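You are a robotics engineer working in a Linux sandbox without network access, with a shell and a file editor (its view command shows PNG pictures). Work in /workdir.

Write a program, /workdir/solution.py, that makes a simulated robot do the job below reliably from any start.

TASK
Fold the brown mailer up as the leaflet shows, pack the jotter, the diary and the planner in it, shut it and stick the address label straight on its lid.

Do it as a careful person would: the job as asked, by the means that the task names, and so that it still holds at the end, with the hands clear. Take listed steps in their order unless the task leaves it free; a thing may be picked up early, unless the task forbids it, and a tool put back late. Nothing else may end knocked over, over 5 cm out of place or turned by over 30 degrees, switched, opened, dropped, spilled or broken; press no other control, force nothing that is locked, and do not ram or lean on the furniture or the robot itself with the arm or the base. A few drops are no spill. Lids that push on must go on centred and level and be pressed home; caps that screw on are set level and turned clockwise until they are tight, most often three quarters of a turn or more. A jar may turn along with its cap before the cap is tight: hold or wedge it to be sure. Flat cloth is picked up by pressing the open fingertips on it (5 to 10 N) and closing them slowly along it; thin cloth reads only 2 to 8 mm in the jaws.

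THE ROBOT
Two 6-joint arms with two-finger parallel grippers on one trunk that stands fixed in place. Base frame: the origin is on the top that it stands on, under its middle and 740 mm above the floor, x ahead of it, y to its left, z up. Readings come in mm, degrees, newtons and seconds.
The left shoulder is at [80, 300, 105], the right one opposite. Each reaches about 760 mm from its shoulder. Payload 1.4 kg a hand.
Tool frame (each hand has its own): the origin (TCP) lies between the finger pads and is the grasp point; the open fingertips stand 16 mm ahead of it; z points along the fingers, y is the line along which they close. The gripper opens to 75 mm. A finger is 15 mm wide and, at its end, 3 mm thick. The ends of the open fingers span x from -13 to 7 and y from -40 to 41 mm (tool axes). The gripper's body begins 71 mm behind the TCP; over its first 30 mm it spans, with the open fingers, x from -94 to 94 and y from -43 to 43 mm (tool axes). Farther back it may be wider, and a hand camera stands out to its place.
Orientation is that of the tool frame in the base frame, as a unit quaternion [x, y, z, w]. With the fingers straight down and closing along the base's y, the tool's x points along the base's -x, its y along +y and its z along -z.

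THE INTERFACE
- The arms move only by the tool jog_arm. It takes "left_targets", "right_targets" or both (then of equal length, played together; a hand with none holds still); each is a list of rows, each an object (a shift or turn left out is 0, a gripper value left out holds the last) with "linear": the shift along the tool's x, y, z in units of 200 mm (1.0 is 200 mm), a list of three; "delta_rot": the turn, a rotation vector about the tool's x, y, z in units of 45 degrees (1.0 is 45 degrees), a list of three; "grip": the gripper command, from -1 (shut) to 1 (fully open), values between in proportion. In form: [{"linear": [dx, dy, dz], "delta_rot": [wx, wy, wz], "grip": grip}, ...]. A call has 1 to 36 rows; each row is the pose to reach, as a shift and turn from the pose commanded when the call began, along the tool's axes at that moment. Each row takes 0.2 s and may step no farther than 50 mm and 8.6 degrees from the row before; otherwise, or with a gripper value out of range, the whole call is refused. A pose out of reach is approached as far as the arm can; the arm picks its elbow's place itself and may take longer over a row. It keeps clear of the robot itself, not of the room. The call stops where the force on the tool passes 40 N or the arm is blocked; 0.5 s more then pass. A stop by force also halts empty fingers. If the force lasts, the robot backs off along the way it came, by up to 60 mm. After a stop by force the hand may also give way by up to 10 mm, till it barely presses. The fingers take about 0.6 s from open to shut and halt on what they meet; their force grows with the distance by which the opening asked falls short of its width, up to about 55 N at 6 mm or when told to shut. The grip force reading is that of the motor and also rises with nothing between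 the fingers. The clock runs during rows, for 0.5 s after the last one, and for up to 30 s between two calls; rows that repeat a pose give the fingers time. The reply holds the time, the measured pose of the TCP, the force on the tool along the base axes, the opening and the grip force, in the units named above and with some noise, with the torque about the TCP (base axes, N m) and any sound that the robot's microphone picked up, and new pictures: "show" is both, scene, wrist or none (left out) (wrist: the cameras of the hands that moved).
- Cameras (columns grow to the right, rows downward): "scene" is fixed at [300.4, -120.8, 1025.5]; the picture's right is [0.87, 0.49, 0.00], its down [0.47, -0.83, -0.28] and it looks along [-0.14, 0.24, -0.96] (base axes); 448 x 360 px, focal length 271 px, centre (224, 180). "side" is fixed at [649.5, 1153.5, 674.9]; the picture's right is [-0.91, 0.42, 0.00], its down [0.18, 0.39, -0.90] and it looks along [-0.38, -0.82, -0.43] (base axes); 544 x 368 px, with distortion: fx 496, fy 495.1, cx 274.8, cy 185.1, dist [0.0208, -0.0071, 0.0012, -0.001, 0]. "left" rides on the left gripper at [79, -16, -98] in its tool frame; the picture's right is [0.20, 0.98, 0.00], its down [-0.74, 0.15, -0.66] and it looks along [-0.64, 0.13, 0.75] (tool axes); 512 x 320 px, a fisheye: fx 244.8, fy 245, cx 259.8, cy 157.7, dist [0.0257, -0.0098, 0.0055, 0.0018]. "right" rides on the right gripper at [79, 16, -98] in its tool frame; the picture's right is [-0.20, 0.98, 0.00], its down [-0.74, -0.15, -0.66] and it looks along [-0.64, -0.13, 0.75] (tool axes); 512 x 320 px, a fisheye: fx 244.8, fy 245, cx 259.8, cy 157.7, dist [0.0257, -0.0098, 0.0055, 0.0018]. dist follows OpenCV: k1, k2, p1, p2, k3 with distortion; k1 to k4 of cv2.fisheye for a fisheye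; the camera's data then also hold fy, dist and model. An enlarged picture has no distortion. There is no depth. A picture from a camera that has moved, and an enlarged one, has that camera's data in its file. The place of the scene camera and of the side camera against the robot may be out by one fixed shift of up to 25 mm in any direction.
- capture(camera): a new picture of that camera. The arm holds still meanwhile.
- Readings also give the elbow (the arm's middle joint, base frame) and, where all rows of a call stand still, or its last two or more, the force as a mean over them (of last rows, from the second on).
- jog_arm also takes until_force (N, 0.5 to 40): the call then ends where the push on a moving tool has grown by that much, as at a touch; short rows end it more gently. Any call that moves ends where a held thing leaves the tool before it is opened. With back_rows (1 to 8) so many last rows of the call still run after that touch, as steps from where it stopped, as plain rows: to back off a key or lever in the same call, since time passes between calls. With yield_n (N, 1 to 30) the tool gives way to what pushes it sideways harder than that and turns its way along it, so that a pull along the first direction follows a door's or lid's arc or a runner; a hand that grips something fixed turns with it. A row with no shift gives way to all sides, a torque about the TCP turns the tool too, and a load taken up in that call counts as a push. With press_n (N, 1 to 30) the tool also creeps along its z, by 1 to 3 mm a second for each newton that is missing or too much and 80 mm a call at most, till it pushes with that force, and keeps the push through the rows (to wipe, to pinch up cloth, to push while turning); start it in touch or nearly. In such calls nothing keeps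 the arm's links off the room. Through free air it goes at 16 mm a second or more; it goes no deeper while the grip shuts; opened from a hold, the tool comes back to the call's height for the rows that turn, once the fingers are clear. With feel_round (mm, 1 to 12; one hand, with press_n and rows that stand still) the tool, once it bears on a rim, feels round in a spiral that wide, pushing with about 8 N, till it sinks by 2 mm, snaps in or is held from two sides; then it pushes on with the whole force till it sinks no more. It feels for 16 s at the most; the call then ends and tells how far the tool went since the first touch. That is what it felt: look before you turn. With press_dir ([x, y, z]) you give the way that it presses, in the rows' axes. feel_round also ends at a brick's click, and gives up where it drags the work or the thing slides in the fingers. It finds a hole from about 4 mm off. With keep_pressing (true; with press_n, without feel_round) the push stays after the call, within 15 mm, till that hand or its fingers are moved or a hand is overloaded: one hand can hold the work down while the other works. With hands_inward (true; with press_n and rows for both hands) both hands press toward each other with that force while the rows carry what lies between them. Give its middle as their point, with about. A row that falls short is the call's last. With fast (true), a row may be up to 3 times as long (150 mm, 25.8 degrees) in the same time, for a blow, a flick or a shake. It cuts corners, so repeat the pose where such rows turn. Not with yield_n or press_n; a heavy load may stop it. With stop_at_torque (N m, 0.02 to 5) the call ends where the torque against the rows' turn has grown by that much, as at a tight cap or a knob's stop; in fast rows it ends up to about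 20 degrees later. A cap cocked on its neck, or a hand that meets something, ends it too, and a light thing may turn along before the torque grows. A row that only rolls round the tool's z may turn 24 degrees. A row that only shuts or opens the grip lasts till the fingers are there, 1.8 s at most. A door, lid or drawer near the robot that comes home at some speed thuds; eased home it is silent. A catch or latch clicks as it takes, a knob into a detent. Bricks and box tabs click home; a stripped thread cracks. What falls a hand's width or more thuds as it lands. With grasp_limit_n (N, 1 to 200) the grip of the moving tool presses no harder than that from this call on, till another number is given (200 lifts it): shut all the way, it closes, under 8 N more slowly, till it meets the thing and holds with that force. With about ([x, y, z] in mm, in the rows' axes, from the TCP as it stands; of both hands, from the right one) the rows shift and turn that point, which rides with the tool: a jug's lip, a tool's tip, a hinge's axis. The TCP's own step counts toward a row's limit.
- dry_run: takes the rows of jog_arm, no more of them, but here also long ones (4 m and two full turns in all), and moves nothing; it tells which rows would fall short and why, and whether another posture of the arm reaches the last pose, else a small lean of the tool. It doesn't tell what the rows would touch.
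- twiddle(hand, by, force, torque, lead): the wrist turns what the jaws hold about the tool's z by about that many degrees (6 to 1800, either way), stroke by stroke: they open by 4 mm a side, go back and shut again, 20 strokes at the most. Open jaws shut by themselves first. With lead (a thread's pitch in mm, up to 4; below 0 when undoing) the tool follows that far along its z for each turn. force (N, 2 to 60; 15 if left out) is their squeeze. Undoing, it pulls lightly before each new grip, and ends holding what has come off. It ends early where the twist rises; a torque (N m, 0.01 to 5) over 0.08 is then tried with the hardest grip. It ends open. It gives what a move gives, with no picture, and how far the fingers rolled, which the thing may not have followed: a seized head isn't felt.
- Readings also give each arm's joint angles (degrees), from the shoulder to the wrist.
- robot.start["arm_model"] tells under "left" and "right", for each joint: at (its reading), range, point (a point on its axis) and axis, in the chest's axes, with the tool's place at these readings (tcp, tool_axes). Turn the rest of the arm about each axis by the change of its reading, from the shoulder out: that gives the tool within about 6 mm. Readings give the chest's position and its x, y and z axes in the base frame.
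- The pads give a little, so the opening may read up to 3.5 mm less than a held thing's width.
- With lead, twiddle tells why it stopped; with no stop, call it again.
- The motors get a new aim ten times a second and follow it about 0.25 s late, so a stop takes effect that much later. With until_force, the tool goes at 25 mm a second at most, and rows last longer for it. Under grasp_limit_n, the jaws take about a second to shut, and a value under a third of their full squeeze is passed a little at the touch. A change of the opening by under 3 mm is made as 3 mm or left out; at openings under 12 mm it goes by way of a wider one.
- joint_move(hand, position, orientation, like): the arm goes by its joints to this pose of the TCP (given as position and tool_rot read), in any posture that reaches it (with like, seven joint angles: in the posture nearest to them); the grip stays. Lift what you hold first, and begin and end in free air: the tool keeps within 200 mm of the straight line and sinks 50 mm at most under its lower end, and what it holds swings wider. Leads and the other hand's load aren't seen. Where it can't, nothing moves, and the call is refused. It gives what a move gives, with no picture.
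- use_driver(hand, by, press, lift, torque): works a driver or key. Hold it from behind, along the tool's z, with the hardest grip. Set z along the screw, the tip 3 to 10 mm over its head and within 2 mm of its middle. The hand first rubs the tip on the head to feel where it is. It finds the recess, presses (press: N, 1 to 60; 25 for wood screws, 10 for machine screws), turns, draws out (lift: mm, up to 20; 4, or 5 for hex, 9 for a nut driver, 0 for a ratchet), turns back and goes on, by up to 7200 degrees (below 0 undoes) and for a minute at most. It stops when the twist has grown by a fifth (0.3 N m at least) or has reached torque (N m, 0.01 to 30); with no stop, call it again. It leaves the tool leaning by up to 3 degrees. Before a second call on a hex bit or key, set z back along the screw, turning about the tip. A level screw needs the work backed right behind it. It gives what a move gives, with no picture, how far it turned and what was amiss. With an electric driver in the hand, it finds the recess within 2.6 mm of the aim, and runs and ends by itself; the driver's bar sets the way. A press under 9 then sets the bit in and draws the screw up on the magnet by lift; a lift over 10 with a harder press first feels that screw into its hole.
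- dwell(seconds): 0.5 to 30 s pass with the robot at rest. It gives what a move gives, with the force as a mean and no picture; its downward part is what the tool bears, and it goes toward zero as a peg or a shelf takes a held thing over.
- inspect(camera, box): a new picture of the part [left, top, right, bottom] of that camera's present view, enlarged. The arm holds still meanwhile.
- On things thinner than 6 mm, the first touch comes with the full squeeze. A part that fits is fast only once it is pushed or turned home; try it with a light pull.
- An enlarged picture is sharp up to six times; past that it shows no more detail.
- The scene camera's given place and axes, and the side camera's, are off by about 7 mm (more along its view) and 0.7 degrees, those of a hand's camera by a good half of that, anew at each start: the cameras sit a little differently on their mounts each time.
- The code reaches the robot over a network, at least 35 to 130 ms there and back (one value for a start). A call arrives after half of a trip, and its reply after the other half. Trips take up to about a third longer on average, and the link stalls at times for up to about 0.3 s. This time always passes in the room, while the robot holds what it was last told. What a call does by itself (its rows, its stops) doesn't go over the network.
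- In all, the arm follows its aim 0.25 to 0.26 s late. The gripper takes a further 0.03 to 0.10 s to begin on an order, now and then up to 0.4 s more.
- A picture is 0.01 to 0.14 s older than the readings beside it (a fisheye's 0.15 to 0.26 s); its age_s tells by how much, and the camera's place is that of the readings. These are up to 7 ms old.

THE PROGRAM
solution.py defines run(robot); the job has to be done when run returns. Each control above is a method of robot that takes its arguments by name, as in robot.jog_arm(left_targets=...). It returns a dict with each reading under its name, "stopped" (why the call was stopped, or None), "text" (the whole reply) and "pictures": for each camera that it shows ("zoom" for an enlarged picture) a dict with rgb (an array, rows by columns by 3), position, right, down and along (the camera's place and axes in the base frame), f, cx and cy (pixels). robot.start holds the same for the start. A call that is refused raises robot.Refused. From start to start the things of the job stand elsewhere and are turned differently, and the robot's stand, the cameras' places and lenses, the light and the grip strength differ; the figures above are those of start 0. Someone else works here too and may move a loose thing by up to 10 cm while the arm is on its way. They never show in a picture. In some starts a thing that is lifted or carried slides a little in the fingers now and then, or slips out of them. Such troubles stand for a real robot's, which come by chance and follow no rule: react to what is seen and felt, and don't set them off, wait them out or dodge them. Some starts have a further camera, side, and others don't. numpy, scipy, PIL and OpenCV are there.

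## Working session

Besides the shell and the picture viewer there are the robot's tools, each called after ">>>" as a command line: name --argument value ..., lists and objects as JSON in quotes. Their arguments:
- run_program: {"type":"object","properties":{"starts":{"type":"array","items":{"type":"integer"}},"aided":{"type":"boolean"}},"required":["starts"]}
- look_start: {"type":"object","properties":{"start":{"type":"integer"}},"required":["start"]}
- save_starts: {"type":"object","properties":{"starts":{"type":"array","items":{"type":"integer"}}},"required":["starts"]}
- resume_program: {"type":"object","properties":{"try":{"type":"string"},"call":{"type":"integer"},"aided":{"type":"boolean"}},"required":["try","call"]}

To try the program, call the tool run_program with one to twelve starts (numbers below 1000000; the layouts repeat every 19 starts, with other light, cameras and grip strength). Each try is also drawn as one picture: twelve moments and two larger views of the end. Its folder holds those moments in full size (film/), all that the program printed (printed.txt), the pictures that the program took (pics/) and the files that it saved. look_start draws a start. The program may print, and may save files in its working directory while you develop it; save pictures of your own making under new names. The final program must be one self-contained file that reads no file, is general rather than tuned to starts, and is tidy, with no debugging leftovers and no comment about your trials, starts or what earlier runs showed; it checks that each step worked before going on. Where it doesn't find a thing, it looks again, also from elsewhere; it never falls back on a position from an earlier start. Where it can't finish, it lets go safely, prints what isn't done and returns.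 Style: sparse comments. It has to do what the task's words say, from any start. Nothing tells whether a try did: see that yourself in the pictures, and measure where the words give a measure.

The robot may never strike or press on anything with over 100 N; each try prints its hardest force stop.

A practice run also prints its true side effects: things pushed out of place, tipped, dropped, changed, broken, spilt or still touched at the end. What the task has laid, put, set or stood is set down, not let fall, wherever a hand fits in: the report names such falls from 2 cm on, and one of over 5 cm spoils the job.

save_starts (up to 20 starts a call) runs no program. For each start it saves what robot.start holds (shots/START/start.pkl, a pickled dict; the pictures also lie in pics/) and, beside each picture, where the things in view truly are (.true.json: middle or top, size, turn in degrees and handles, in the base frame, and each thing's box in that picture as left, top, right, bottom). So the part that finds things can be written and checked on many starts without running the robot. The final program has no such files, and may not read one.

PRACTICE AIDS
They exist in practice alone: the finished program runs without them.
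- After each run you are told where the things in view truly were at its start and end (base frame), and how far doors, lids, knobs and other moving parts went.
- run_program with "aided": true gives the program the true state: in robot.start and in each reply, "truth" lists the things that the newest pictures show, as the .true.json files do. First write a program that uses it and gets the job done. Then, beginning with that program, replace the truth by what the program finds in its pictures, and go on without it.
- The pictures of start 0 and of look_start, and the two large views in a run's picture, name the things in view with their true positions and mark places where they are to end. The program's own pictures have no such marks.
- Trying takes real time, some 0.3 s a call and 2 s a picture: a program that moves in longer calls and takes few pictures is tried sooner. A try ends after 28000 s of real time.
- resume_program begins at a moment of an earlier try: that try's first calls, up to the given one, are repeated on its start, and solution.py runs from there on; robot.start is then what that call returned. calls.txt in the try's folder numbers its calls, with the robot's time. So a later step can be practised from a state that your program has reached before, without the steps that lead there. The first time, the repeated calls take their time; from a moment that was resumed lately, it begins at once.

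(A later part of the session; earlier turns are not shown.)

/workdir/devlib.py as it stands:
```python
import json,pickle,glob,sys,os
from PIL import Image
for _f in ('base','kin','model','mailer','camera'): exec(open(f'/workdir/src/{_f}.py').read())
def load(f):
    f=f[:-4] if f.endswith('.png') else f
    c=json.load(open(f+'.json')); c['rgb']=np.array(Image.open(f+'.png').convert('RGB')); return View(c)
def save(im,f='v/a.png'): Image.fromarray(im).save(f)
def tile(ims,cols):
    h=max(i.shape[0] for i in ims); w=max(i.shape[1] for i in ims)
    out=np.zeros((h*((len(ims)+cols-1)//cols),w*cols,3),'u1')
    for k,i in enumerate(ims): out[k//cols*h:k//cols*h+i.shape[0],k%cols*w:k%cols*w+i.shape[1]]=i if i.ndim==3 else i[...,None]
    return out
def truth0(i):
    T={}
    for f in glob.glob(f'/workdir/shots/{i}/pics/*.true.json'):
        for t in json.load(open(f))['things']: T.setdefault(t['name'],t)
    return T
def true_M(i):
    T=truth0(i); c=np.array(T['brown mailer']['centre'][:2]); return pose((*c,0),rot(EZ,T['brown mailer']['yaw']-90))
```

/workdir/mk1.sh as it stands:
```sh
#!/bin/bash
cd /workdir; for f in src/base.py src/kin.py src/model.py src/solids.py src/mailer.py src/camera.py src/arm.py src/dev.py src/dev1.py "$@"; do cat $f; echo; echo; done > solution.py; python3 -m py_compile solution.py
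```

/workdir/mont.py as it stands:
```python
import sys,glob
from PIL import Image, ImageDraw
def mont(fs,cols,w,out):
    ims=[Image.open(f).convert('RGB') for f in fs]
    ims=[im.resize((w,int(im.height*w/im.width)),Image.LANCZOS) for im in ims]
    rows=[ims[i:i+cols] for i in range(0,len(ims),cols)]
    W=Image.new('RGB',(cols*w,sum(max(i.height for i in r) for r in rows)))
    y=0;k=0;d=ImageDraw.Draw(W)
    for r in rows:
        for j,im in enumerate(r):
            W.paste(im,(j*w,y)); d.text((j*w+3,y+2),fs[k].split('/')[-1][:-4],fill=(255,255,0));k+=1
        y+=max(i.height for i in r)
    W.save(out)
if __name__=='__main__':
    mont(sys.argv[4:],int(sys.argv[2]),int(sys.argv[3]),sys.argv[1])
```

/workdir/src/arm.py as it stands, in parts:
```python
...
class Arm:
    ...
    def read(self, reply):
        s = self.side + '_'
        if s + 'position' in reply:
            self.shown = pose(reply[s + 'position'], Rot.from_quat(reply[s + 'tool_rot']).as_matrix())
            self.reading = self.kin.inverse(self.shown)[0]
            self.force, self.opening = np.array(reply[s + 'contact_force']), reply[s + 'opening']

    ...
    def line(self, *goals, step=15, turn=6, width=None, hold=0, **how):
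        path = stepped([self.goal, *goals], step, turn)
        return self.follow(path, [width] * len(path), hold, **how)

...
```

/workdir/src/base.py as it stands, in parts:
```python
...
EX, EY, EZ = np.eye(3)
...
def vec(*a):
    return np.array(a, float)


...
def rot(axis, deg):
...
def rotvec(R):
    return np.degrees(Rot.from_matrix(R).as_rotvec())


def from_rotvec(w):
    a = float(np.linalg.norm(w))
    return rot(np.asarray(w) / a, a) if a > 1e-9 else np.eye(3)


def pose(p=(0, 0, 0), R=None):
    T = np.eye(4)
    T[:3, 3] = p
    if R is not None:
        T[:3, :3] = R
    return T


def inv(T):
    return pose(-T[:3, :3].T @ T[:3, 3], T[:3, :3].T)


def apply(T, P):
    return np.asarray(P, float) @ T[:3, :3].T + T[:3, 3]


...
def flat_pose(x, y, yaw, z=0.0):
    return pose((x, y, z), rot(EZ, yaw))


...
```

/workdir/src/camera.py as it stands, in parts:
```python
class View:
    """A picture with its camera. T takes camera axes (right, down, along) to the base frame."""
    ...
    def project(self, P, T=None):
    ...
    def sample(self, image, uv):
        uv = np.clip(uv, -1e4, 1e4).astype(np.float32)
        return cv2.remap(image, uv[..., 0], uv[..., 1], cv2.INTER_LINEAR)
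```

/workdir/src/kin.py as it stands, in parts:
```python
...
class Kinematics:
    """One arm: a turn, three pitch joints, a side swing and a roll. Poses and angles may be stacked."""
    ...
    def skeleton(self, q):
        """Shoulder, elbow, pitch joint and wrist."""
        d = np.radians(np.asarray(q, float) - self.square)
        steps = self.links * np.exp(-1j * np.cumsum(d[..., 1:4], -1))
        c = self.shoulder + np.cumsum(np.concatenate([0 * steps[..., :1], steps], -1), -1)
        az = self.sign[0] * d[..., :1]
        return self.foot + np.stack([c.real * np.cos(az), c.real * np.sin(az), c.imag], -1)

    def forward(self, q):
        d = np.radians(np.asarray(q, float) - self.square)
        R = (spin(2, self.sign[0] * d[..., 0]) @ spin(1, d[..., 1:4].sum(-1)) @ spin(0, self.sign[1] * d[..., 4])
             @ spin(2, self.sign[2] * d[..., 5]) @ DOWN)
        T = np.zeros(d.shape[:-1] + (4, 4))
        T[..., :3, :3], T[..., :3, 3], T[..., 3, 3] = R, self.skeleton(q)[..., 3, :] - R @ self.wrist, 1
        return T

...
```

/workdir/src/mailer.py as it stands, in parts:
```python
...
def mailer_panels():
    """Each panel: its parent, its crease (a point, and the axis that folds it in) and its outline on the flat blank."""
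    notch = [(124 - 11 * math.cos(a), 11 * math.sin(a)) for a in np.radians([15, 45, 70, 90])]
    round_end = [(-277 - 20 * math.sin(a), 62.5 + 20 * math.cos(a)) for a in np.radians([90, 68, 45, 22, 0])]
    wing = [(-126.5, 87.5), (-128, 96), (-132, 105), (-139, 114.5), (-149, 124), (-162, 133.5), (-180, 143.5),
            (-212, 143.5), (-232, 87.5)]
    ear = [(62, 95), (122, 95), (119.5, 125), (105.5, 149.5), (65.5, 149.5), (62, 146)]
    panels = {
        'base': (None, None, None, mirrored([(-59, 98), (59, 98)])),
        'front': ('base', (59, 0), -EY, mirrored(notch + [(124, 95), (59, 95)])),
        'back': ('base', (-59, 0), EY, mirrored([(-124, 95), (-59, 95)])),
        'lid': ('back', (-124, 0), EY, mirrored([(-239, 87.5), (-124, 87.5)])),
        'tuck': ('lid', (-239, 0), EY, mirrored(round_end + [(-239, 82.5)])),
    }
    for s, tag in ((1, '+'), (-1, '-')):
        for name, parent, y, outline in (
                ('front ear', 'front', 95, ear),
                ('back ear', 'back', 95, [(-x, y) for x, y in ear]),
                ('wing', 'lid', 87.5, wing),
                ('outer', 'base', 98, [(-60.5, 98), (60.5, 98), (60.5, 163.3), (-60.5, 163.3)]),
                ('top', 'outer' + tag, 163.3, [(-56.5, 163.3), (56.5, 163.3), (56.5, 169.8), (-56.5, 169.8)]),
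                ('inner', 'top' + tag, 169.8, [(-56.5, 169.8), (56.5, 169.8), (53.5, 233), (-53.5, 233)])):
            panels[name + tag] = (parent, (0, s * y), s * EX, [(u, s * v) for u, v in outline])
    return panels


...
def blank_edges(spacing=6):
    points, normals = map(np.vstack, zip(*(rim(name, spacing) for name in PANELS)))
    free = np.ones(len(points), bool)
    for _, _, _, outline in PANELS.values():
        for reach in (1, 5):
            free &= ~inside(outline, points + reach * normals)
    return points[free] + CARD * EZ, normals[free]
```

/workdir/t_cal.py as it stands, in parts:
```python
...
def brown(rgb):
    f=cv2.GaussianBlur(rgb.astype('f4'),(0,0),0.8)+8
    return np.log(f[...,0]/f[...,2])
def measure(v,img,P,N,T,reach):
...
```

```bash
cd /workdir; grep -h "^\[\(16\|17\|30\|31\)\] l" runs/024_start10/log.txt | cut -c1-250; grep -h "^\[3[12]\] l" runs/024_start1/log.txt | cut -c1-250
cat > t_cal4.py <<'E'
exec(open('devlib.py').read())
np.set_printoptions(precision=1,suppress=True,linewidth=200)
def grav(K,q):
    S=K.skeleton(q); T=K.forward(q); az=np.radians(K.sign[0]*q[0]); n=vec(-np.sin(az),np.cos(az),0)
    masses=[(1.0,(S[0]+S[1])/2),(1.0,(S[1]+S[2])/2),(.4,S[2]),(.4,S[3]),(.6,apply(T,(-35,0,-100)))]
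    tq=lambda o,a,ms:sum(m*9.81e-3*np.cross(p-o,-EZ)@a for m,p in ms)
    d=q-K.square; a6=K.sign[1]*rot(EZ,K.sign[0]*d[0])@rot(EY,d[1:4].sum())@EX
    return vec(0,tq(S[0],n,masses),tq(S[1],n,masses[1:]),tq(S[2],n,masses[3:]),tq(S[3],a6,masses[4:]),tq(S[3],-K.sign[2]*T[:3,2],masses[4:]))
for d in sorted(glob.glob('runs/024*')):
  M,D=pickle.load(open(d+'/fit.pkl','rb')); model=pickle.load(open(d+'/cal.pkl','rb'))[3]
  for side in ('left','right'):
    K=Kinematics(model[side],vec(0,0,105)); L0=K.links.copy(); w0=K.wrist.copy()
    E=[x for x in D if x[0]==side]; G=[grav(K,x[1]) for x in E]
    for name,use in (('off',[]),('base',[0]),('base+links',[0,1]),('grav',[2]),('scale',[3]),('back',[4]),('all',[0,1,2,3])):
      pr=np.r_[[4]*6,[3]*3,[.4]*3,np.array([5]*3+[.5]*2)*(1 if 0 in use else 1e-4),[3 if 1 in use else 1e-4]*3,[1 if 2 in use else 1e-4]*6,[2 if 3 in use else 1e-4]*6,[1 if 4 in use else 1e-4]*6]
      def res(u):
        p=u*pr; out=[]; B=pose(K.foot+p[12:15],from_rotvec(vec(*p[15:17],0)))@pose(-K.foot)
        K.links=L0*(1+p[17:20]/abs(L0)); last=None
        for (s,q,T,X,C,g),gv in zip(E,G):
            Cm=B@K.forward(q+p[:6]+p[20:26]*gv+p[26:32]*np.radians(q-K.square)+p[32:38]*np.tanh(gv/.05))@X@pose(p[6:9],from_rotvec(p[9:12]))
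            out+=[Cm[:3,3]-C[:3,3],3*rotvec(Cm[:3,:3]@C[:3,:3].T)]
        return np.concatenate(out+[u])
      r=least_squares(res,np.zeros(38),loss='soft_l1',max_nfev=30); p=r.x*pr; e=r.fun[:-38].reshape(-1,6)
      sl={0:slice(12,17),1:slice(17,20),2:slice(20,26),3:slice(26,32),4:slice(32,38)}
      print(d[-7:],side[0],len(E),name,'cost %.0f'%r.cost,'rms',np.sqrt((e**2).mean(0)),*( [p[:9]]+[p[sl[k]] for k in use] if name!='all' else []))
E
python3 t_cal4.py
```

```text
[16] l 24.2 [158, 270, 76] e [-2, -12, 1] F [-1, -1, -1] o 75.0 {'left hand out of rea': "row 13 (row 13: the arm would meet the robot's body; short by 8.0 mm a"}
[17] l 25.2 [158, 270, 76] e [-107, -4, -14] F [0, -1, 0] o 75.0 {'left hand out of rea': "row 2 (row 2: the arm would meet the robot's body; short by 3.0 mm and"}
[30] l 47.5 [139, 220, 128] e [-70, -15, -25] F [-1, 0, -1] o 75.0 {'left hand out of rea': "row 16 (row 16: the arm would meet the robot's body; short by 9.0 mm a"}
[31] l 48.5 [139, 220, 128] e [-66, 65, -35] F [1, 0, 1] o 75.0 {'left hand out of rea': "row 2 (row 2: the arm would meet the robot's body; short by 6.0 mm and"}
[31] l 47.5 [271, 185, 144] e [-2, -2, -2] F [2, 2, -1] o 74.9 
[32] l 48.3 [272, 185, 144] e [-2, -2, -2] F [1, 0, -1] o 74.9 
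_start1 l 16 off cost 134 rms [4.2 3.5 4.3 1.5 2.1 1.3] [ 1.7  1.2 -1.1  0.6  4.4 -4.5 -0.5 -1.9  6.6]
_start1 l 16 base cost 64 rms [3.8 2.  2.1 1.2 1.9 1.1] [ 1.4  0.1  0.7  0.3  4.1 -4.6 -1.   1.1  2. ] [ 7.6 -6.5 -1.   0.1 -0.6]
_start1 l 16 base+links cost 64 rms [3.8 1.9 2.1 1.2 1.9 1. ] [ 1.4  0.3  0.6  0.4  4.1 -4.6 -1.1  1.5  1.5] [ 8.1 -7.1 -1.6  0.1 -0.6] [-1.2 -1.4 -0.8]
_start1 l 16 grav cost 111 rms [4.2 3.2 3.1 1.2 2.  1.4] [ 1.8  1.8 -4.4  0.6  4.4 -4.3 -0.6 -1.7  6.9] [ 0.  -0.2  0.8 -1.1 -1.3  0.2]
_start1 l 16 scale cost 101 rms [4.  2.7 3.  1.3 2.  1.6] [ 2.1  1.1 -1.7  1.   4.3 -4.3 -0.6 -1.4  6.5] [-0.4 -1.   1.3  1.8  0.5  0.3]
_start1 l 16 back cost 126 rms [4.2 3.5 4.  1.8 2.  1.3] [ 1.7  1.4 -1.   0.6  4.3 -4.4 -0.7 -2.1  6.9] [ 0.  -0.3 -0.1  0.1 -0.3 -0. ]
_start1 l 16 all cost 61 rms [3.8 1.9 2.1 1.1 1.8 1.1]
_start1 r 15 off cost 54 rms [2.3 1.3 1.  1.  1.7 0.8] [-0.   1.2 -1.   1.9  1.4 -4.9  1.2 -1.8 -9.1]
_start1 r 15 base cost 38 rms [1.7 1.  0.9 0.8 1.4 0.6] [-0.4  0.6 -0.4  1.5  0.9 -5.   0.8 -1.1 -9.7] [ 0.1  0.5  1.5 -0.7 -0.3]
_start1 r 15 base+links cost 38 rms [1.8 0.9 0.8 0.8 1.4 0.6] [ -0.4   0.6  -0.4   1.5   0.9  -5.    0.7  -0.6 -10.4] [ 0.7  2.3  1.3 -0.6 -0.3] [-0.3 -1.6  0.2]
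_start1 r 15 grav cost 54 rms [2.3 1.3 1.1 1.  1.6 0.8] [-0.   1.1 -1.9  1.9  1.3 -4.9  1.1 -1.8 -9.1] [ 0.   0.   0.2  0.   0.2 -0.4]
_start1 r 15 scale cost 50 rms [2.5 1.2 0.9 1.  1.4 0.9] [ 0.1  1.1 -0.7  1.6  1.3 -5.   1.4 -1.4 -9.3] [-0.1 -0.3 -0.4 -0.1 -0.1  0.2]
_start1 r 15 back cost 52 rms [2.3 1.2 1.1 0.9 1.7 0.8] [-0.   1.  -0.8  1.4  1.4 -5.   1.3 -1.8 -9.4] [ 0.   0.1 -0.   0.3  0.  -0.6]
_start1 r 15 all cost 33 rms [1.8 0.9 0.6 0.6 1.1 0.5]
start10 l 10 off cost 46 rms [2.7 2.2 2.1 1.2 1.  0.6] [ 0.1 -1.5  2.4 -3.3 -0.2  1.  -5.8 -0.1 -7.6]
start10 l 10 base cost 24 rms [1.  2.  0.7 1.  0.9 0.6] [ 0.2 -0.6 -0.9 -0.7 -0.4  1.1 -4.9 -3.2 -2.6] [-4.5  4.4 -5.9  0.2 -0.4]
start10 l 10 base+links cost 24 rms [1.  1.9 0.7 1.  0.9 0.6] [ 0.2 -0.5 -1.  -0.7 -0.3  1.1 -4.9 -3.  -2.9] [-4.3  4.1 -6.1  0.2 -0.4] [-1.  -1.  -0.6]
start10 l 10 grav cost 43 rms [2.6 2.1 2.  1.3 1.  0.7] [ 0.1 -2.   2.2 -3.  -0.1  1.1 -6.1 -0.2 -7.7] [-0.   0.1  0.   1.2 -0.2 -0.1]
start10 l 10 scale cost 40 rms [2.2 2.1 1.5 1.3 1.  0.9] [-0.1 -1.4  2.6 -3.8 -0.1  1.5 -4.7 -0.8 -7.3] [ 0.4  0.2 -0.7 -2.   0.1 -0.3]
start10 l 10 back cost 43 rms [2.6 2.  2.1 1.2 0.9 0.6] [ 0.1 -1.5  2.3 -3.  -0.1  1.1 -5.8 -0.  -7.9] [-0.  -0.1  0.1  0.4  0.1 -0.2]
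start10 l 10 all cost 22 rms [1.  1.8 0.7 0.9 0.8 0.4]
start10 r 12 off cost 48 rms [2.  0.8 2.2 1.2 1.8 1.2] [-0.1  0.9 -0.5  1.4  0.7  0.9  2.3  1.9  0.3]
start10 r 12 base cost 23 rms [1.5 0.5 0.5 0.5 1.3 0.5] [-0.4  0.4 -0.   0.7 -0.1  1.3  2.9  1.6  2.3] [ 1.  -3.6  4.  -1.2 -0.6]
start10 r 12 base+links cost 20 rms [1.4 0.4 0.2 0.5 1.3 0.4] [-0.4  0.5 -0.1  1.  -0.2  1.3  2.8  2.2  1.6] [ 2.6 -0.5  0.4 -0.9 -0.7] [ 0.9 -2.5 -0.3]
start10 r 12 grav cost 41 rms [1.6 1.  1.8 0.8 1.7 1.1] [-0.2 -0.1 -0.5  1.   0.5  0.8  2.   1.5  1.3] [ 0.   0.1  0.   1.3  1.5 -0.2]
start10 r 12 scale cost 44 rms [1.9 1.  1.8 0.9 1.6 1.3] [-0.   0.6 -0.2  0.7  0.6  0.8  2.5  1.7  0.7] [-0.1  0.1 -0.4 -0.6 -0.   0. ]
start10 r 12 back cost 44 rms [1.9 0.8 2.  1.  1.3 1.3] [-0.1  0.7 -0.3  1.   0.6  0.7  2.5  1.8  0.4] [-0.   0.  -0.   0.4  0.4 -0.5]
start10 r 12 all cost 16 rms [1.3 0.4 0.2 0.3 1.1 0.4]
_start3 l 14 off cost 56 rms [2.6 2.3 1.8 0.7 1.  0.6] [-0.2  0.3  0.2  0.7  2.   4.3 -1.5  1.3 -0.4]
_start3 l 14 base cost 26 rms [0.8 1.6 0.9 0.7 0.6 0.5] [ 0.4 -0.1  0.   1.5  1.8  4.7 -0.5  2.4 -2.8] [ 5.9  0.8 -5.6  0.1 -0.4]
_start3 l 14 base+links cost 25 rms [0.7 1.5 0.9 0.7 0.6 0.5] [ 0.4  0.1 -0.1  1.5  1.8  4.7 -0.4  2.4 -2.4] [ 6.   0.8 -6.9  0.1 -0.4] [ 0.7 -0.6 -0.9]
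_start3 l 14 grav cost 55 rms [2.5 2.2 1.8 0.7 1.1 0.6] [-0.2  0.2 -0.1  0.8  2.   4.3 -1.5  1.4 -0.4] [0.  0.  0.1 0.4 0.3 0.4]
_start3 l 14 scale cost 50 rms [2.6 1.9 1.7 0.7 1.  0.5] [-0.1  0.3 -0.3  0.7  1.9  4.2 -1.1  1.6  0.1] [-0.2  0.6  0.6 -0.4 -0.   0. ]
_start3 l 14 back cost 50 rms [2.3 1.9 1.9 0.8 0.9 0.7] [-0.2 -0.2  0.1  0.9  2.   4.2 -1.5  1.5 -0.1] [ 0.   0.5  0.   0.2 -0.1  0.4]
_start3 l 14 all cost 20 rms [0.7 1.3 0.7 0.6 0.5 0.3]
_start3 r 13 off cost 68 rms [2.6 2.1 2.4 1.2 0.9 1.6] [-0.3  1.1 -0.5  2.4  1.6  1.4  2.5  0.5 -1.1]
_start3 r 13 base cost 43 rms [2.3 2.3 1.  1.  0.7 1.3] [ 0.2  0.3  0.1  2.4  1.1  2.1  1.4 -0.1 -1.8] [10.2 -1.5 -1.1 -0.6 -0.8]
_start3 r 13 base+links cost 43 rms [2.3 2.3 1.  1.  0.7 1.3] [ 0.2  0.5 -0.1  2.4  1.1  2.1  1.5  0.1 -2.3] [10.7 -0.5 -1.8 -0.5 -0.8] [-1.1 -0.9 -1.2]
_start3 r 13 grav cost 65 rms [2.4 2.1 2.  1.3 1.  1.5] [-0.4  1.2 -3.3  2.3  1.5  1.4  2.   0.3 -1.3] [ 0.  -0.   0.5  0.3  0.8  0.1]
_start3 r 13 scale cost 65 rms [2.4 2.2 2.2 1.3 0.9 1.5] [-0.1  1.4 -0.5  2.   1.5  1.4  2.3  0.8 -2.4] [-0.4 -0.4 -0.2 -0.4 -0.3 -0.1]
_start3 r 13 back cost 66 rms [2.3 2.2 2.3 1.2 1.1 1.5] [-0.4  1.1 -0.6  2.3  1.5  1.5  2.3  0.2 -1.3] [ 0.   0.1 -0.   0.3  0.2  0.2]
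_start3 r 13 all cost 38 rms [2.2 2.3 0.8 1.  0.6 1.1]
```

```bash
cd /workdir; cat > t_cal5.py <<'E'
exec(open('t_cal.py').read().split("if __name__")[0])
P0,N0=blank_edges(5)
def pts(M,C):
    P=apply(M,P0); N=N0@M[:3,:3].T
    P[:,2]=np.where(((C[:3,3]-P)*N).sum(1)>0,0,3)
    return P,N
def fitcam(v,M,C0):
    img=brown(v.rgb); p=np.zeros(6)
    mk=lambda p:pose(C0[:3,3]+p[:3],from_rotvec(p[3:])@C0[:3,:3])
    for reach in (20,12,8,4,3,3):
        P,N=pts(M,mk(p)); z,n,ok=measure(v,img,P,N,mk(p),reach)
        r=least_squares(lambda p:np.r_[((v.project(P[ok],mk(p))-z[ok])*n[ok]).sum(1),p*.01],p,loss='cauchy',f_scale=reach/5); p=r.x
    C=mk(p); k=((v.project(P+N,C)-v.project(P,C))*n).sum(1)
    e=((z-v.project(P,C))*n).sum(1)
    return C,ok,e,k,z,n
if __name__=='__main__':
  acc=[[] for _ in P0]
  for d in sorted(glob.glob('runs/024*')):
    M,rec,pic,model=pickle.load(open(d+'/cal.pkl','rb')); D=[]
    for side,g,q,T,pic in rec:
        v=View(pic); C,ok,e,k,z,n=fitcam(v,M,v.T)
        m=np.median(abs(e[ok]))
        if ok.sum()>70 and m<.35:
            D.append((side,q,T,inv(T)@v.T,C,g))
            for i in np.where(ok&(k>.5)&(abs(e)<2.5))[0]: acc[i].append(e[i]/k[i])
        else: print('bad',side,ok.sum(),m)
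    pickle.dump((M,D),open(d+'/fit.pkl','wb'))
  im=np.full((1000,900,3),255,'u1')
  for p,n,a in zip(P0,N0,acc):
    if len(a)>4:
        u=vec(620+2*p[0],500-2*p[1]); w=u+vec(n[0],-n[1])*20*np.median(a)
        cv2.circle(im,tuple(u.astype(int).tolist()),2,(0,0,0),-1); cv2.line(im,tuple(u.astype(int).tolist()),tuple(w.astype(int).tolist()),(255,0,0),2)
  save(im)
E
python3 t_cal5.py
```

```text
bad left 195 0.38156889923590487
bad left 37 0.7577999414511705
bad left 182 0.8596388781471656
bad left 152 0.5336678320654737
bad right 112 0.44866802476492573
bad right 239 0.376020901403465
bad right 124 0.6929162101720427
bad right 269 0.5171962132649706
bad right 178 0.47845807200741375
bad left 163 0.4719504506067944
bad left 119 0.5554699469122003
bad left 139 0.6294904171544153
bad right 51 0.15301434114587698
bad right 202 0.36938258189978035
```

View /workdir/v/a.png

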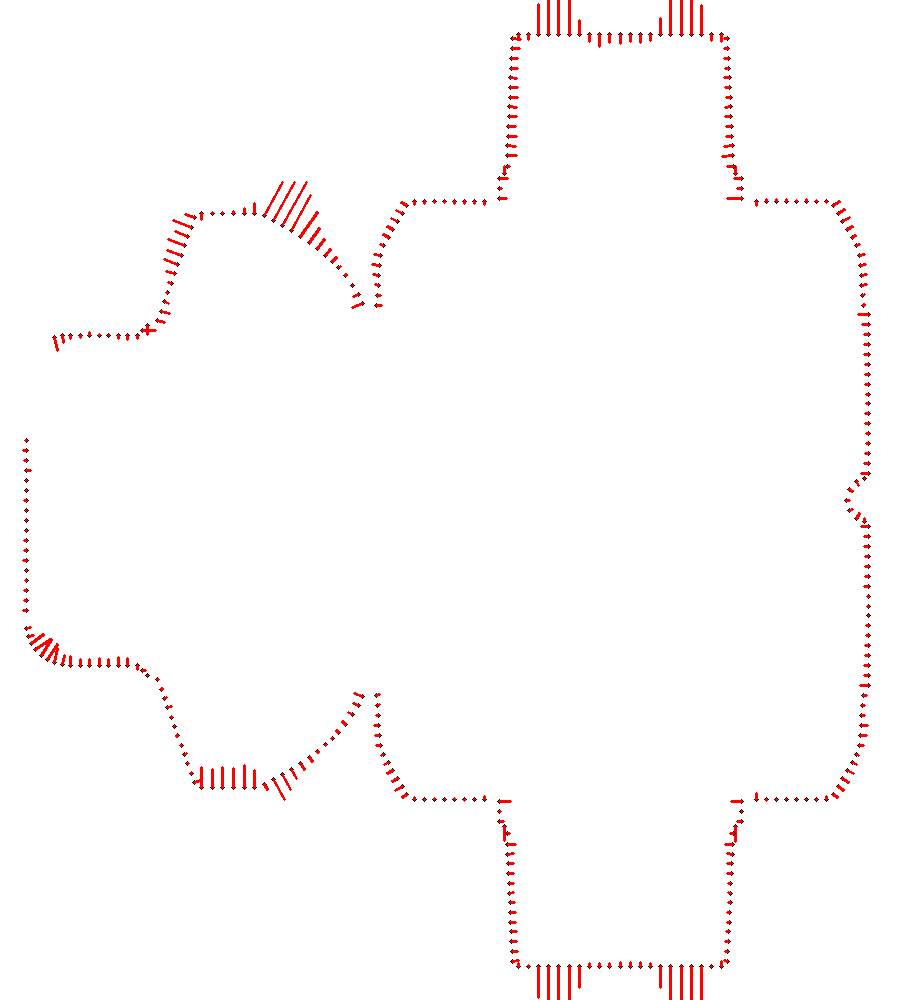

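```bash
cd /workdir; python3 - <<'E'
s=open('src/mailer.py').read()
s=s.replace("(-162, 133.5), (-180, 143.5),\n            (-212, 143.5)","(-162, 134.5), (-176, 143),\n            (-212, 143)")
s=s.replace("round_end = [(-277 - 20 * math.sin(a), 62.5 + 20 * math.cos(a))","round_end = [(-275 - 22 * math.sin(a), 60.3 + 22 * math.cos(a))").replace("[(-239, 82.5)]","[(-239, 82.3)]")
s=s.replace("[(-56.5, 169.8), (56.5, 169.8), (53.5, 233), (-53.5, 233)]","inner")
s=s.replace("    panels = {\n","    inner = [(56.2, 169.8), (53.3, 233), (42, 233), (41, 235.7), (22, 235.7), (21, 233)]\n    inner += [(-x, y) for x, y in inner[::-1]]\n    panels = {\n")
open('src/mailer.py','w').write(s)
E
cat > t_cal6.py <<'E'
exec(open('t_cal5.py').read().split("if __name__")[0]); exec(open('t_cal4.py').read().split("for d in")[0].split('linewidth=200)')[1])
for d in sorted(glob.glob('runs/024*')):
  M,rec,pic,model=pickle.load(open(d+'/cal.pkl','rb'))
  for side in ('left','right'):
    K=Kinematics(model[side],vec(0,0,105)); L0=K.links.copy(); E=[]
    for s,g,q,T,pic in rec:
        if s!=side: continue
        v=View(pic); C,ok,e,k,z,n=fitcam(v,M,v.T); P,N=pts(M,C)
        if ok.sum()>90 and np.median(abs(e[ok]))<.3:
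            ok&=abs(e)<1; E.append((v,q,inv(T)@v.T,C,P[ok][::2],z[ok][::2],n[ok][::2],grav(K,q)))
    for name,use in (('shift',[0]),('base',[0,5]),('+links',[0,1]),('+grav',[0,2]),('+scale',[0,3]),('+back',[0,4]),('all',[0,1,2,3,4,5])):
      f=lambda k,s:s if k in use else 1e-4
      pr=np.r_[[4]*6,[3]*3,[.4]*3,[f(0,6)]*3,[f(5,.5)]*2,[f(1,3)]*3,[f(2,1)]*6,[f(3,2)]*6,[f(4,1)]*6]
      def cams(u):
        p=u*pr; B=pose(K.foot+p[12:15],from_rotvec(vec(*p[15:17],0)))@pose(-K.foot); K.links=L0*(1+p[17:20]/abs(L0))
        Q=np.array([x[1] for x in E]); G=np.array([x[-1] for x in E])
        T=B@K.forward(Q+p[:6]+p[20:26]*G+p[26:32]*np.radians(Q-K.square)+p[32:38]*np.tanh(G/.05)); m=pose(p[6:9],from_rotvec(p[9:12]))
        return T,[t@x[2]@m for t,x in zip(T,E)],m
      def res(u):
        return np.concatenate([((v.project(P,c)-z)*n).sum(1)/5 for (v,q,X,C,P,z,n,g),c in zip(E,cams(u)[1])]+[u])
      r=least_squares(res,np.zeros(38),max_nfev=12); p=r.x*pr; T,Cs,m=cams(r.x)
      err=np.array([(x[3]@inv(x[2]@m))[:3,3]-t[:3,3] for x,t in zip(E,T)]); en=np.linalg.norm(err,axis=1)
      sl={0:slice(12,15),5:slice(15,17),1:slice(17,20),2:slice(20,26),3:slice(26,32),4:slice(32,38)}
      print(d[-3:],side[0],len(E),name,'px %.2f'%(5*np.sqrt((r.fun[:-38]**2).mean())),'tcp med %.1f max %.1f'%(np.median(en),en.max()),*([p[:9]] if name=='shift' else []),*([p[sl[k]] for k in use] if name!='all' else []))
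E
python3 t_cal6.py
```

```text
Traceback (most recent call last):
  File "/workdir/t_cal6.py", line 1, in <module>
    exec(open('t_cal5.py').read().split("if __name__")[0]); exec(open('t_cal4.py').read().split("for d in")[0].split('linewidth=200)')[1])
    ~~~~^^^^^^^^^^^^^^^^^^^^^^^^^^^^^^^^^^^^^^^^^^^^^^^^^^
  File "<string>", line 1
    exec(open('t_cal.py').read().split("
                                       ^
SyntaxError: unterminated string literal (detected at line 1)
```

```bash
cd /workdir; sed -i "1s/.*/exec(open('t_cal5.py').read().split('\\\\nif __name__')[0]); exec(open('t_cal4.py').read().split('for d in')[0].split('linewidth=200)')[1])/" t_cal6.py; python3 t_cal6.py
```

```text
rt1 l 15 shift px 1.23 tcp med 2.4 max 19.1 [ 0.9 -0.  -0.2  1.4  4.  -5.1 -0.9  0.1  2.7] [ 6. -8. -2.]
rt1 l 15 base px 1.10 tcp med 1.6 max 17.6 [ 6.3 -8.  -4.8] [-0.4 -0.8]
rt1 l 15 +links px 1.07 tcp med 1.8 max 18.8 [ 6.2 -8.2 -5.1] [ 1.3 -3.6 -1.8]
rt1 l 15 +grav px 1.11 tcp med 1.9 max 18.8 [ 5.6 -8.4  0.9] [0.  0.1 0.1 1.  0.1 0.1]
rt1 l 15 +scale px 1.08 tcp med 1.7 max 18.7 [ 5.1 -8.  -6.1] [-0.1  0.1 -0.1 -1.1  0.1  0. ]
rt1 l 15 +back px 1.17 tcp med 2.0 max 18.8 [ 5.4 -8.3 -0.4] [-0.   0.1  0.   0.2  0.   0.2]
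rt1 l 15 all px 0.93 tcp med 1.9 max 17.1
rt1 r 16 shift px 0.99 tcp med 2.5 max 5.2 [ -0.    0.7   0.2   1.2   0.8  -4.7  -0.7   0.2 -12.4] [4.8 2.  0.3]
rt1 r 16 base px 0.87 tcp med 1.9 max 3.7 [5.1 1.  0.8] [-0.4 -0.7]
rt1 r 16 +links px 0.82 tcp med 2.8 max 4.2 [ 4.6  3.2 -3.9] [-1.5 -1.3 -4.5]
rt1 r 16 +grav px 0.84 tcp med 2.4 max 4.6 [ 5.4  2.  -0.6] [ 0.   0.  -0.   1.   0.9 -0.2]
rt1 r 16 +scale px 0.89 tcp med 2.6 max 4.5 [ 4.5  2.  -1.7] [-0.1 -0.3 -0.5 -0.8 -0.2  0. ]
rt1 r 16 +back px 0.82 tcp med 2.6 max 4.2 [4.4 2.2 0.7] [-0.   0.   0.   0.4  0.2 -0.2]
rt1 r 16 all px 0.64 tcp med 1.9 max 4.0
t10 l 9 shift px 0.84 tcp med 1.8 max 8.2 [ 0.1 -1.3 -0.1 -0.8 -0.1  1.2 -6.  -1.9 -5. ] [-2.4  1.4 -6.1]
t10 l 9 base px 0.69 tcp med 1.2 max 6.6 [-2.6  1.9 -5.7] [ 0.  -0.7]
t10 l 9 +links px 0.80 tcp med 1.8 max 8.0 [-2.3  1.6 -6. ] [-0.4 -0.4 -2.4]
t10 l 9 +grav px 0.72 tcp med 1.9 max 6.9 [-2.3  1.7 -0.7] [ 0.   0.   0.5  0.4  0.2 -0. ]
t10 l 9 +scale px 0.74 tcp med 1.7 max 7.4 [-2.   1.7 -3.7] [ 0.1 -0.6 -0.5 -1.2  0.1 -0.1]
t10 l 9 +back px 0.72 tcp med 1.9 max 7.4 [-2.1  2.  -5.5] [ 0.  -0.1 -0.   0.4  0.1  0.1]
t10 l 9 all px 0.49 tcp med 1.2 max 5.2
t10 r 13 shift px 0.88 tcp med 2.8 max 4.8 [-0.2  0.9 -0.2  0.9  0.1  1.2  2.5  1.9  0.3] [ 2.  -2.  -1.3]
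t10 r 13 base px 0.70 tcp med 1.3 max 3.2 [ 3.4 -2.8  0.4] [-0.2 -0.8]
t10 r 13 +links px 0.71 tcp med 2.6 max 3.9 [ 2.9 -1.3 -4.5] [ 0.1 -1.7 -2.9]
t10 r 13 +grav px 0.71 tcp med 2.3 max 3.9 [ 2.9 -1.3 -3.3] [0.  0.1 0.1 0.6 0.1 0.1]
t10 r 13 +scale px 0.74 tcp med 2.3 max 4.1 [ 2.7 -1.  -4. ] [ 0.1  0.3 -0.3 -0.6 -0.  -0.1]
t10 r 13 +back px 0.75 tcp med 2.7 max 3.7 [ 2.  -2.6  0.2] [ 0.   0.1 -0.   0.4  0.   0.3]
t10 r 13 all px 0.53 tcp med 1.3 max 2.6
rt3 l 15 shift px 0.96 tcp med 2.0 max 3.2 [ 0.3 -0.2  0.2  1.5  1.7  4.5  0.3  3.2 -3.6] [ 6.5  0.8 -3.8]
rt3 l 15 base px 0.84 tcp med 1.6 max 3.2 [ 7.   0.7 -5.3] [ 0.1 -0.6]
rt3 l 15 +links px 0.78 tcp med 2.0 max 3.6 [ 5.4  1.6 -5. ] [ 0.1 -0.8 -3.7]
rt3 l 15 +grav px 0.75 tcp med 1.6 max 3.4 [5.  1.3 0.2] [-0.  -0.   0.2  0.6  0.3  0.2]
rt3 l 15 +scale px 0.75 tcp med 1.7 max 3.5 [ 4.8  1.6 -4.1] [-0.2 -0.3 -0.2 -0.9 -0.1 -0. ]
rt3 l 15 +back px 0.75 tcp med 1.5 max 4.4 [ 5.   1.  -3.8] [ 0.   0.4 -0.   0.3  0.2  0.2]
rt3 l 15 all px 0.55 tcp med 1.3 max 2.7
rt3 r 15 shift px 0.98 tcp med 3.0 max 5.5 [ 0.6  0.   0.7  2.1  1.3  2.2  0.7  1.  -3.8] [13.2 -0.2 -1.5]
rt3 r 15 base px 0.78 tcp med 1.8 max 3.9 [13.8 -0.3 -1.7] [ 0.  -0.9]
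rt3 r 15 +links px 0.81 tcp med 2.7 max 5.0 [13.4  1.9 -3.7] [-1.8 -2.6 -3.1]
rt3 r 15 +grav px 0.82 tcp med 2.8 max 4.6 [13.3  1.7 -2.1] [ 0.   0.1  0.3  0.2  0.3 -0.2]
rt3 r 15 +scale px 0.79 tcp med 2.5 max 4.8 [12.1  1.  -2.9] [-0.4 -0.3 -0.7 -0.7  0.  -0. ]
rt3 r 15 +back px 0.89 tcp med 2.8 max 5.1 [11.6 -0.3 -0.7] [ 0.   0.   0.   0.3  0.  -0.2]
rt3 r 15 all px 0.59 tcp med 1.7 max 4.9
```

```bash
cd /workdir
cat > t_col.py <<'E'
exec(open('devlib.py').read())
np.set_printoptions(precision=2,suppress=True,linewidth=200)
def chroma(rgb):
    f=np.log(cv2.GaussianBlur(rgb.astype('f4'),(0,0),1)+8); return np.dstack([f[...,0]-f[...,1],f[...,1]-f[...,2],f[...,1]])
rows={k:[] for k in ('grey','card','jotter','diary','planner')}
for i in list(range(19))+list(range(100,119)):
    v=load(f'shots/{i}/pics/000_scene'); c=chroma(v.rgb); M=true_M(i); T=truth0(i)
    g=np.median(c.reshape(-1,3),0); rows['grey'].append(g)
    P=apply(M,[(x,y,3) for x in range(-100,100,10) for y in range(-120,0,10)])
    rows['card'].append(np.median(v.sample(c,v.project(P)[None])[0],0)-g)
    for b in ('jotter','diary','planner'):
        if b in T:
            P=apply(flat_pose(*T[b]['centre'][:2],T[b]['yaw']),[(x,y,16) for x in range(-20,21,5) for y in range(-35,36,5)])
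            rows[b].append(np.median(v.sample(c,v.project(P)[None])[0],0)-g)
for k,r in rows.items(): r=np.array(r); print(k,r.min(0),np.median(r,0),r.max(0))
print({k:v for k,v in truth0(1).items() if k in ('jotter','address label','label feeder')})
E
python3 t_col.py; python3 mont.py v/a.png 4 448 $(ls runs/024_start1/pics/*_left.png runs/024_start3/pics/*_right.png | awk 'NR%3==2')
```

```text
grey [-0.09 -0.05  4.46] [-0.01  0.01  4.69] [0.08 0.09 4.91]
card [0.14 0.2  0.02] [0.16 0.22 0.08] [0.19 0.24 0.23]
jotter [-0.56  0.    0.01] [-0.35  0.32  0.22] [-0.03  0.5   0.43]
diary [ 0.   -0.01 -0.1 ] [0.36 0.3  0.01] [0.45 0.47 0.14]
planner [ 0.01 -0.3  -0.24] [ 0.35 -0.23  0.02] [ 0.45 -0.01  0.17]
{'jotter': {'name': 'jotter', 'centre': [303.0, -129.0, 8.0], 'size': [54.0, 85.0, 16.0], 'yaw': 105.0, 'tilt': 0, 'foot_top_z': [0.0, 16.0], 'box': [215, 155, 230, 171]}, 'address label': {'name': 'address label', 'centre': [217.0, 475.0, 75.0], 'size': [58.0, 80.0, 0.0], 'yaw': 107.0, 'tilt': 0, 'foot_top_z': [75.0, 76.0], 'box': [365, 270, 443, 321]}}
```

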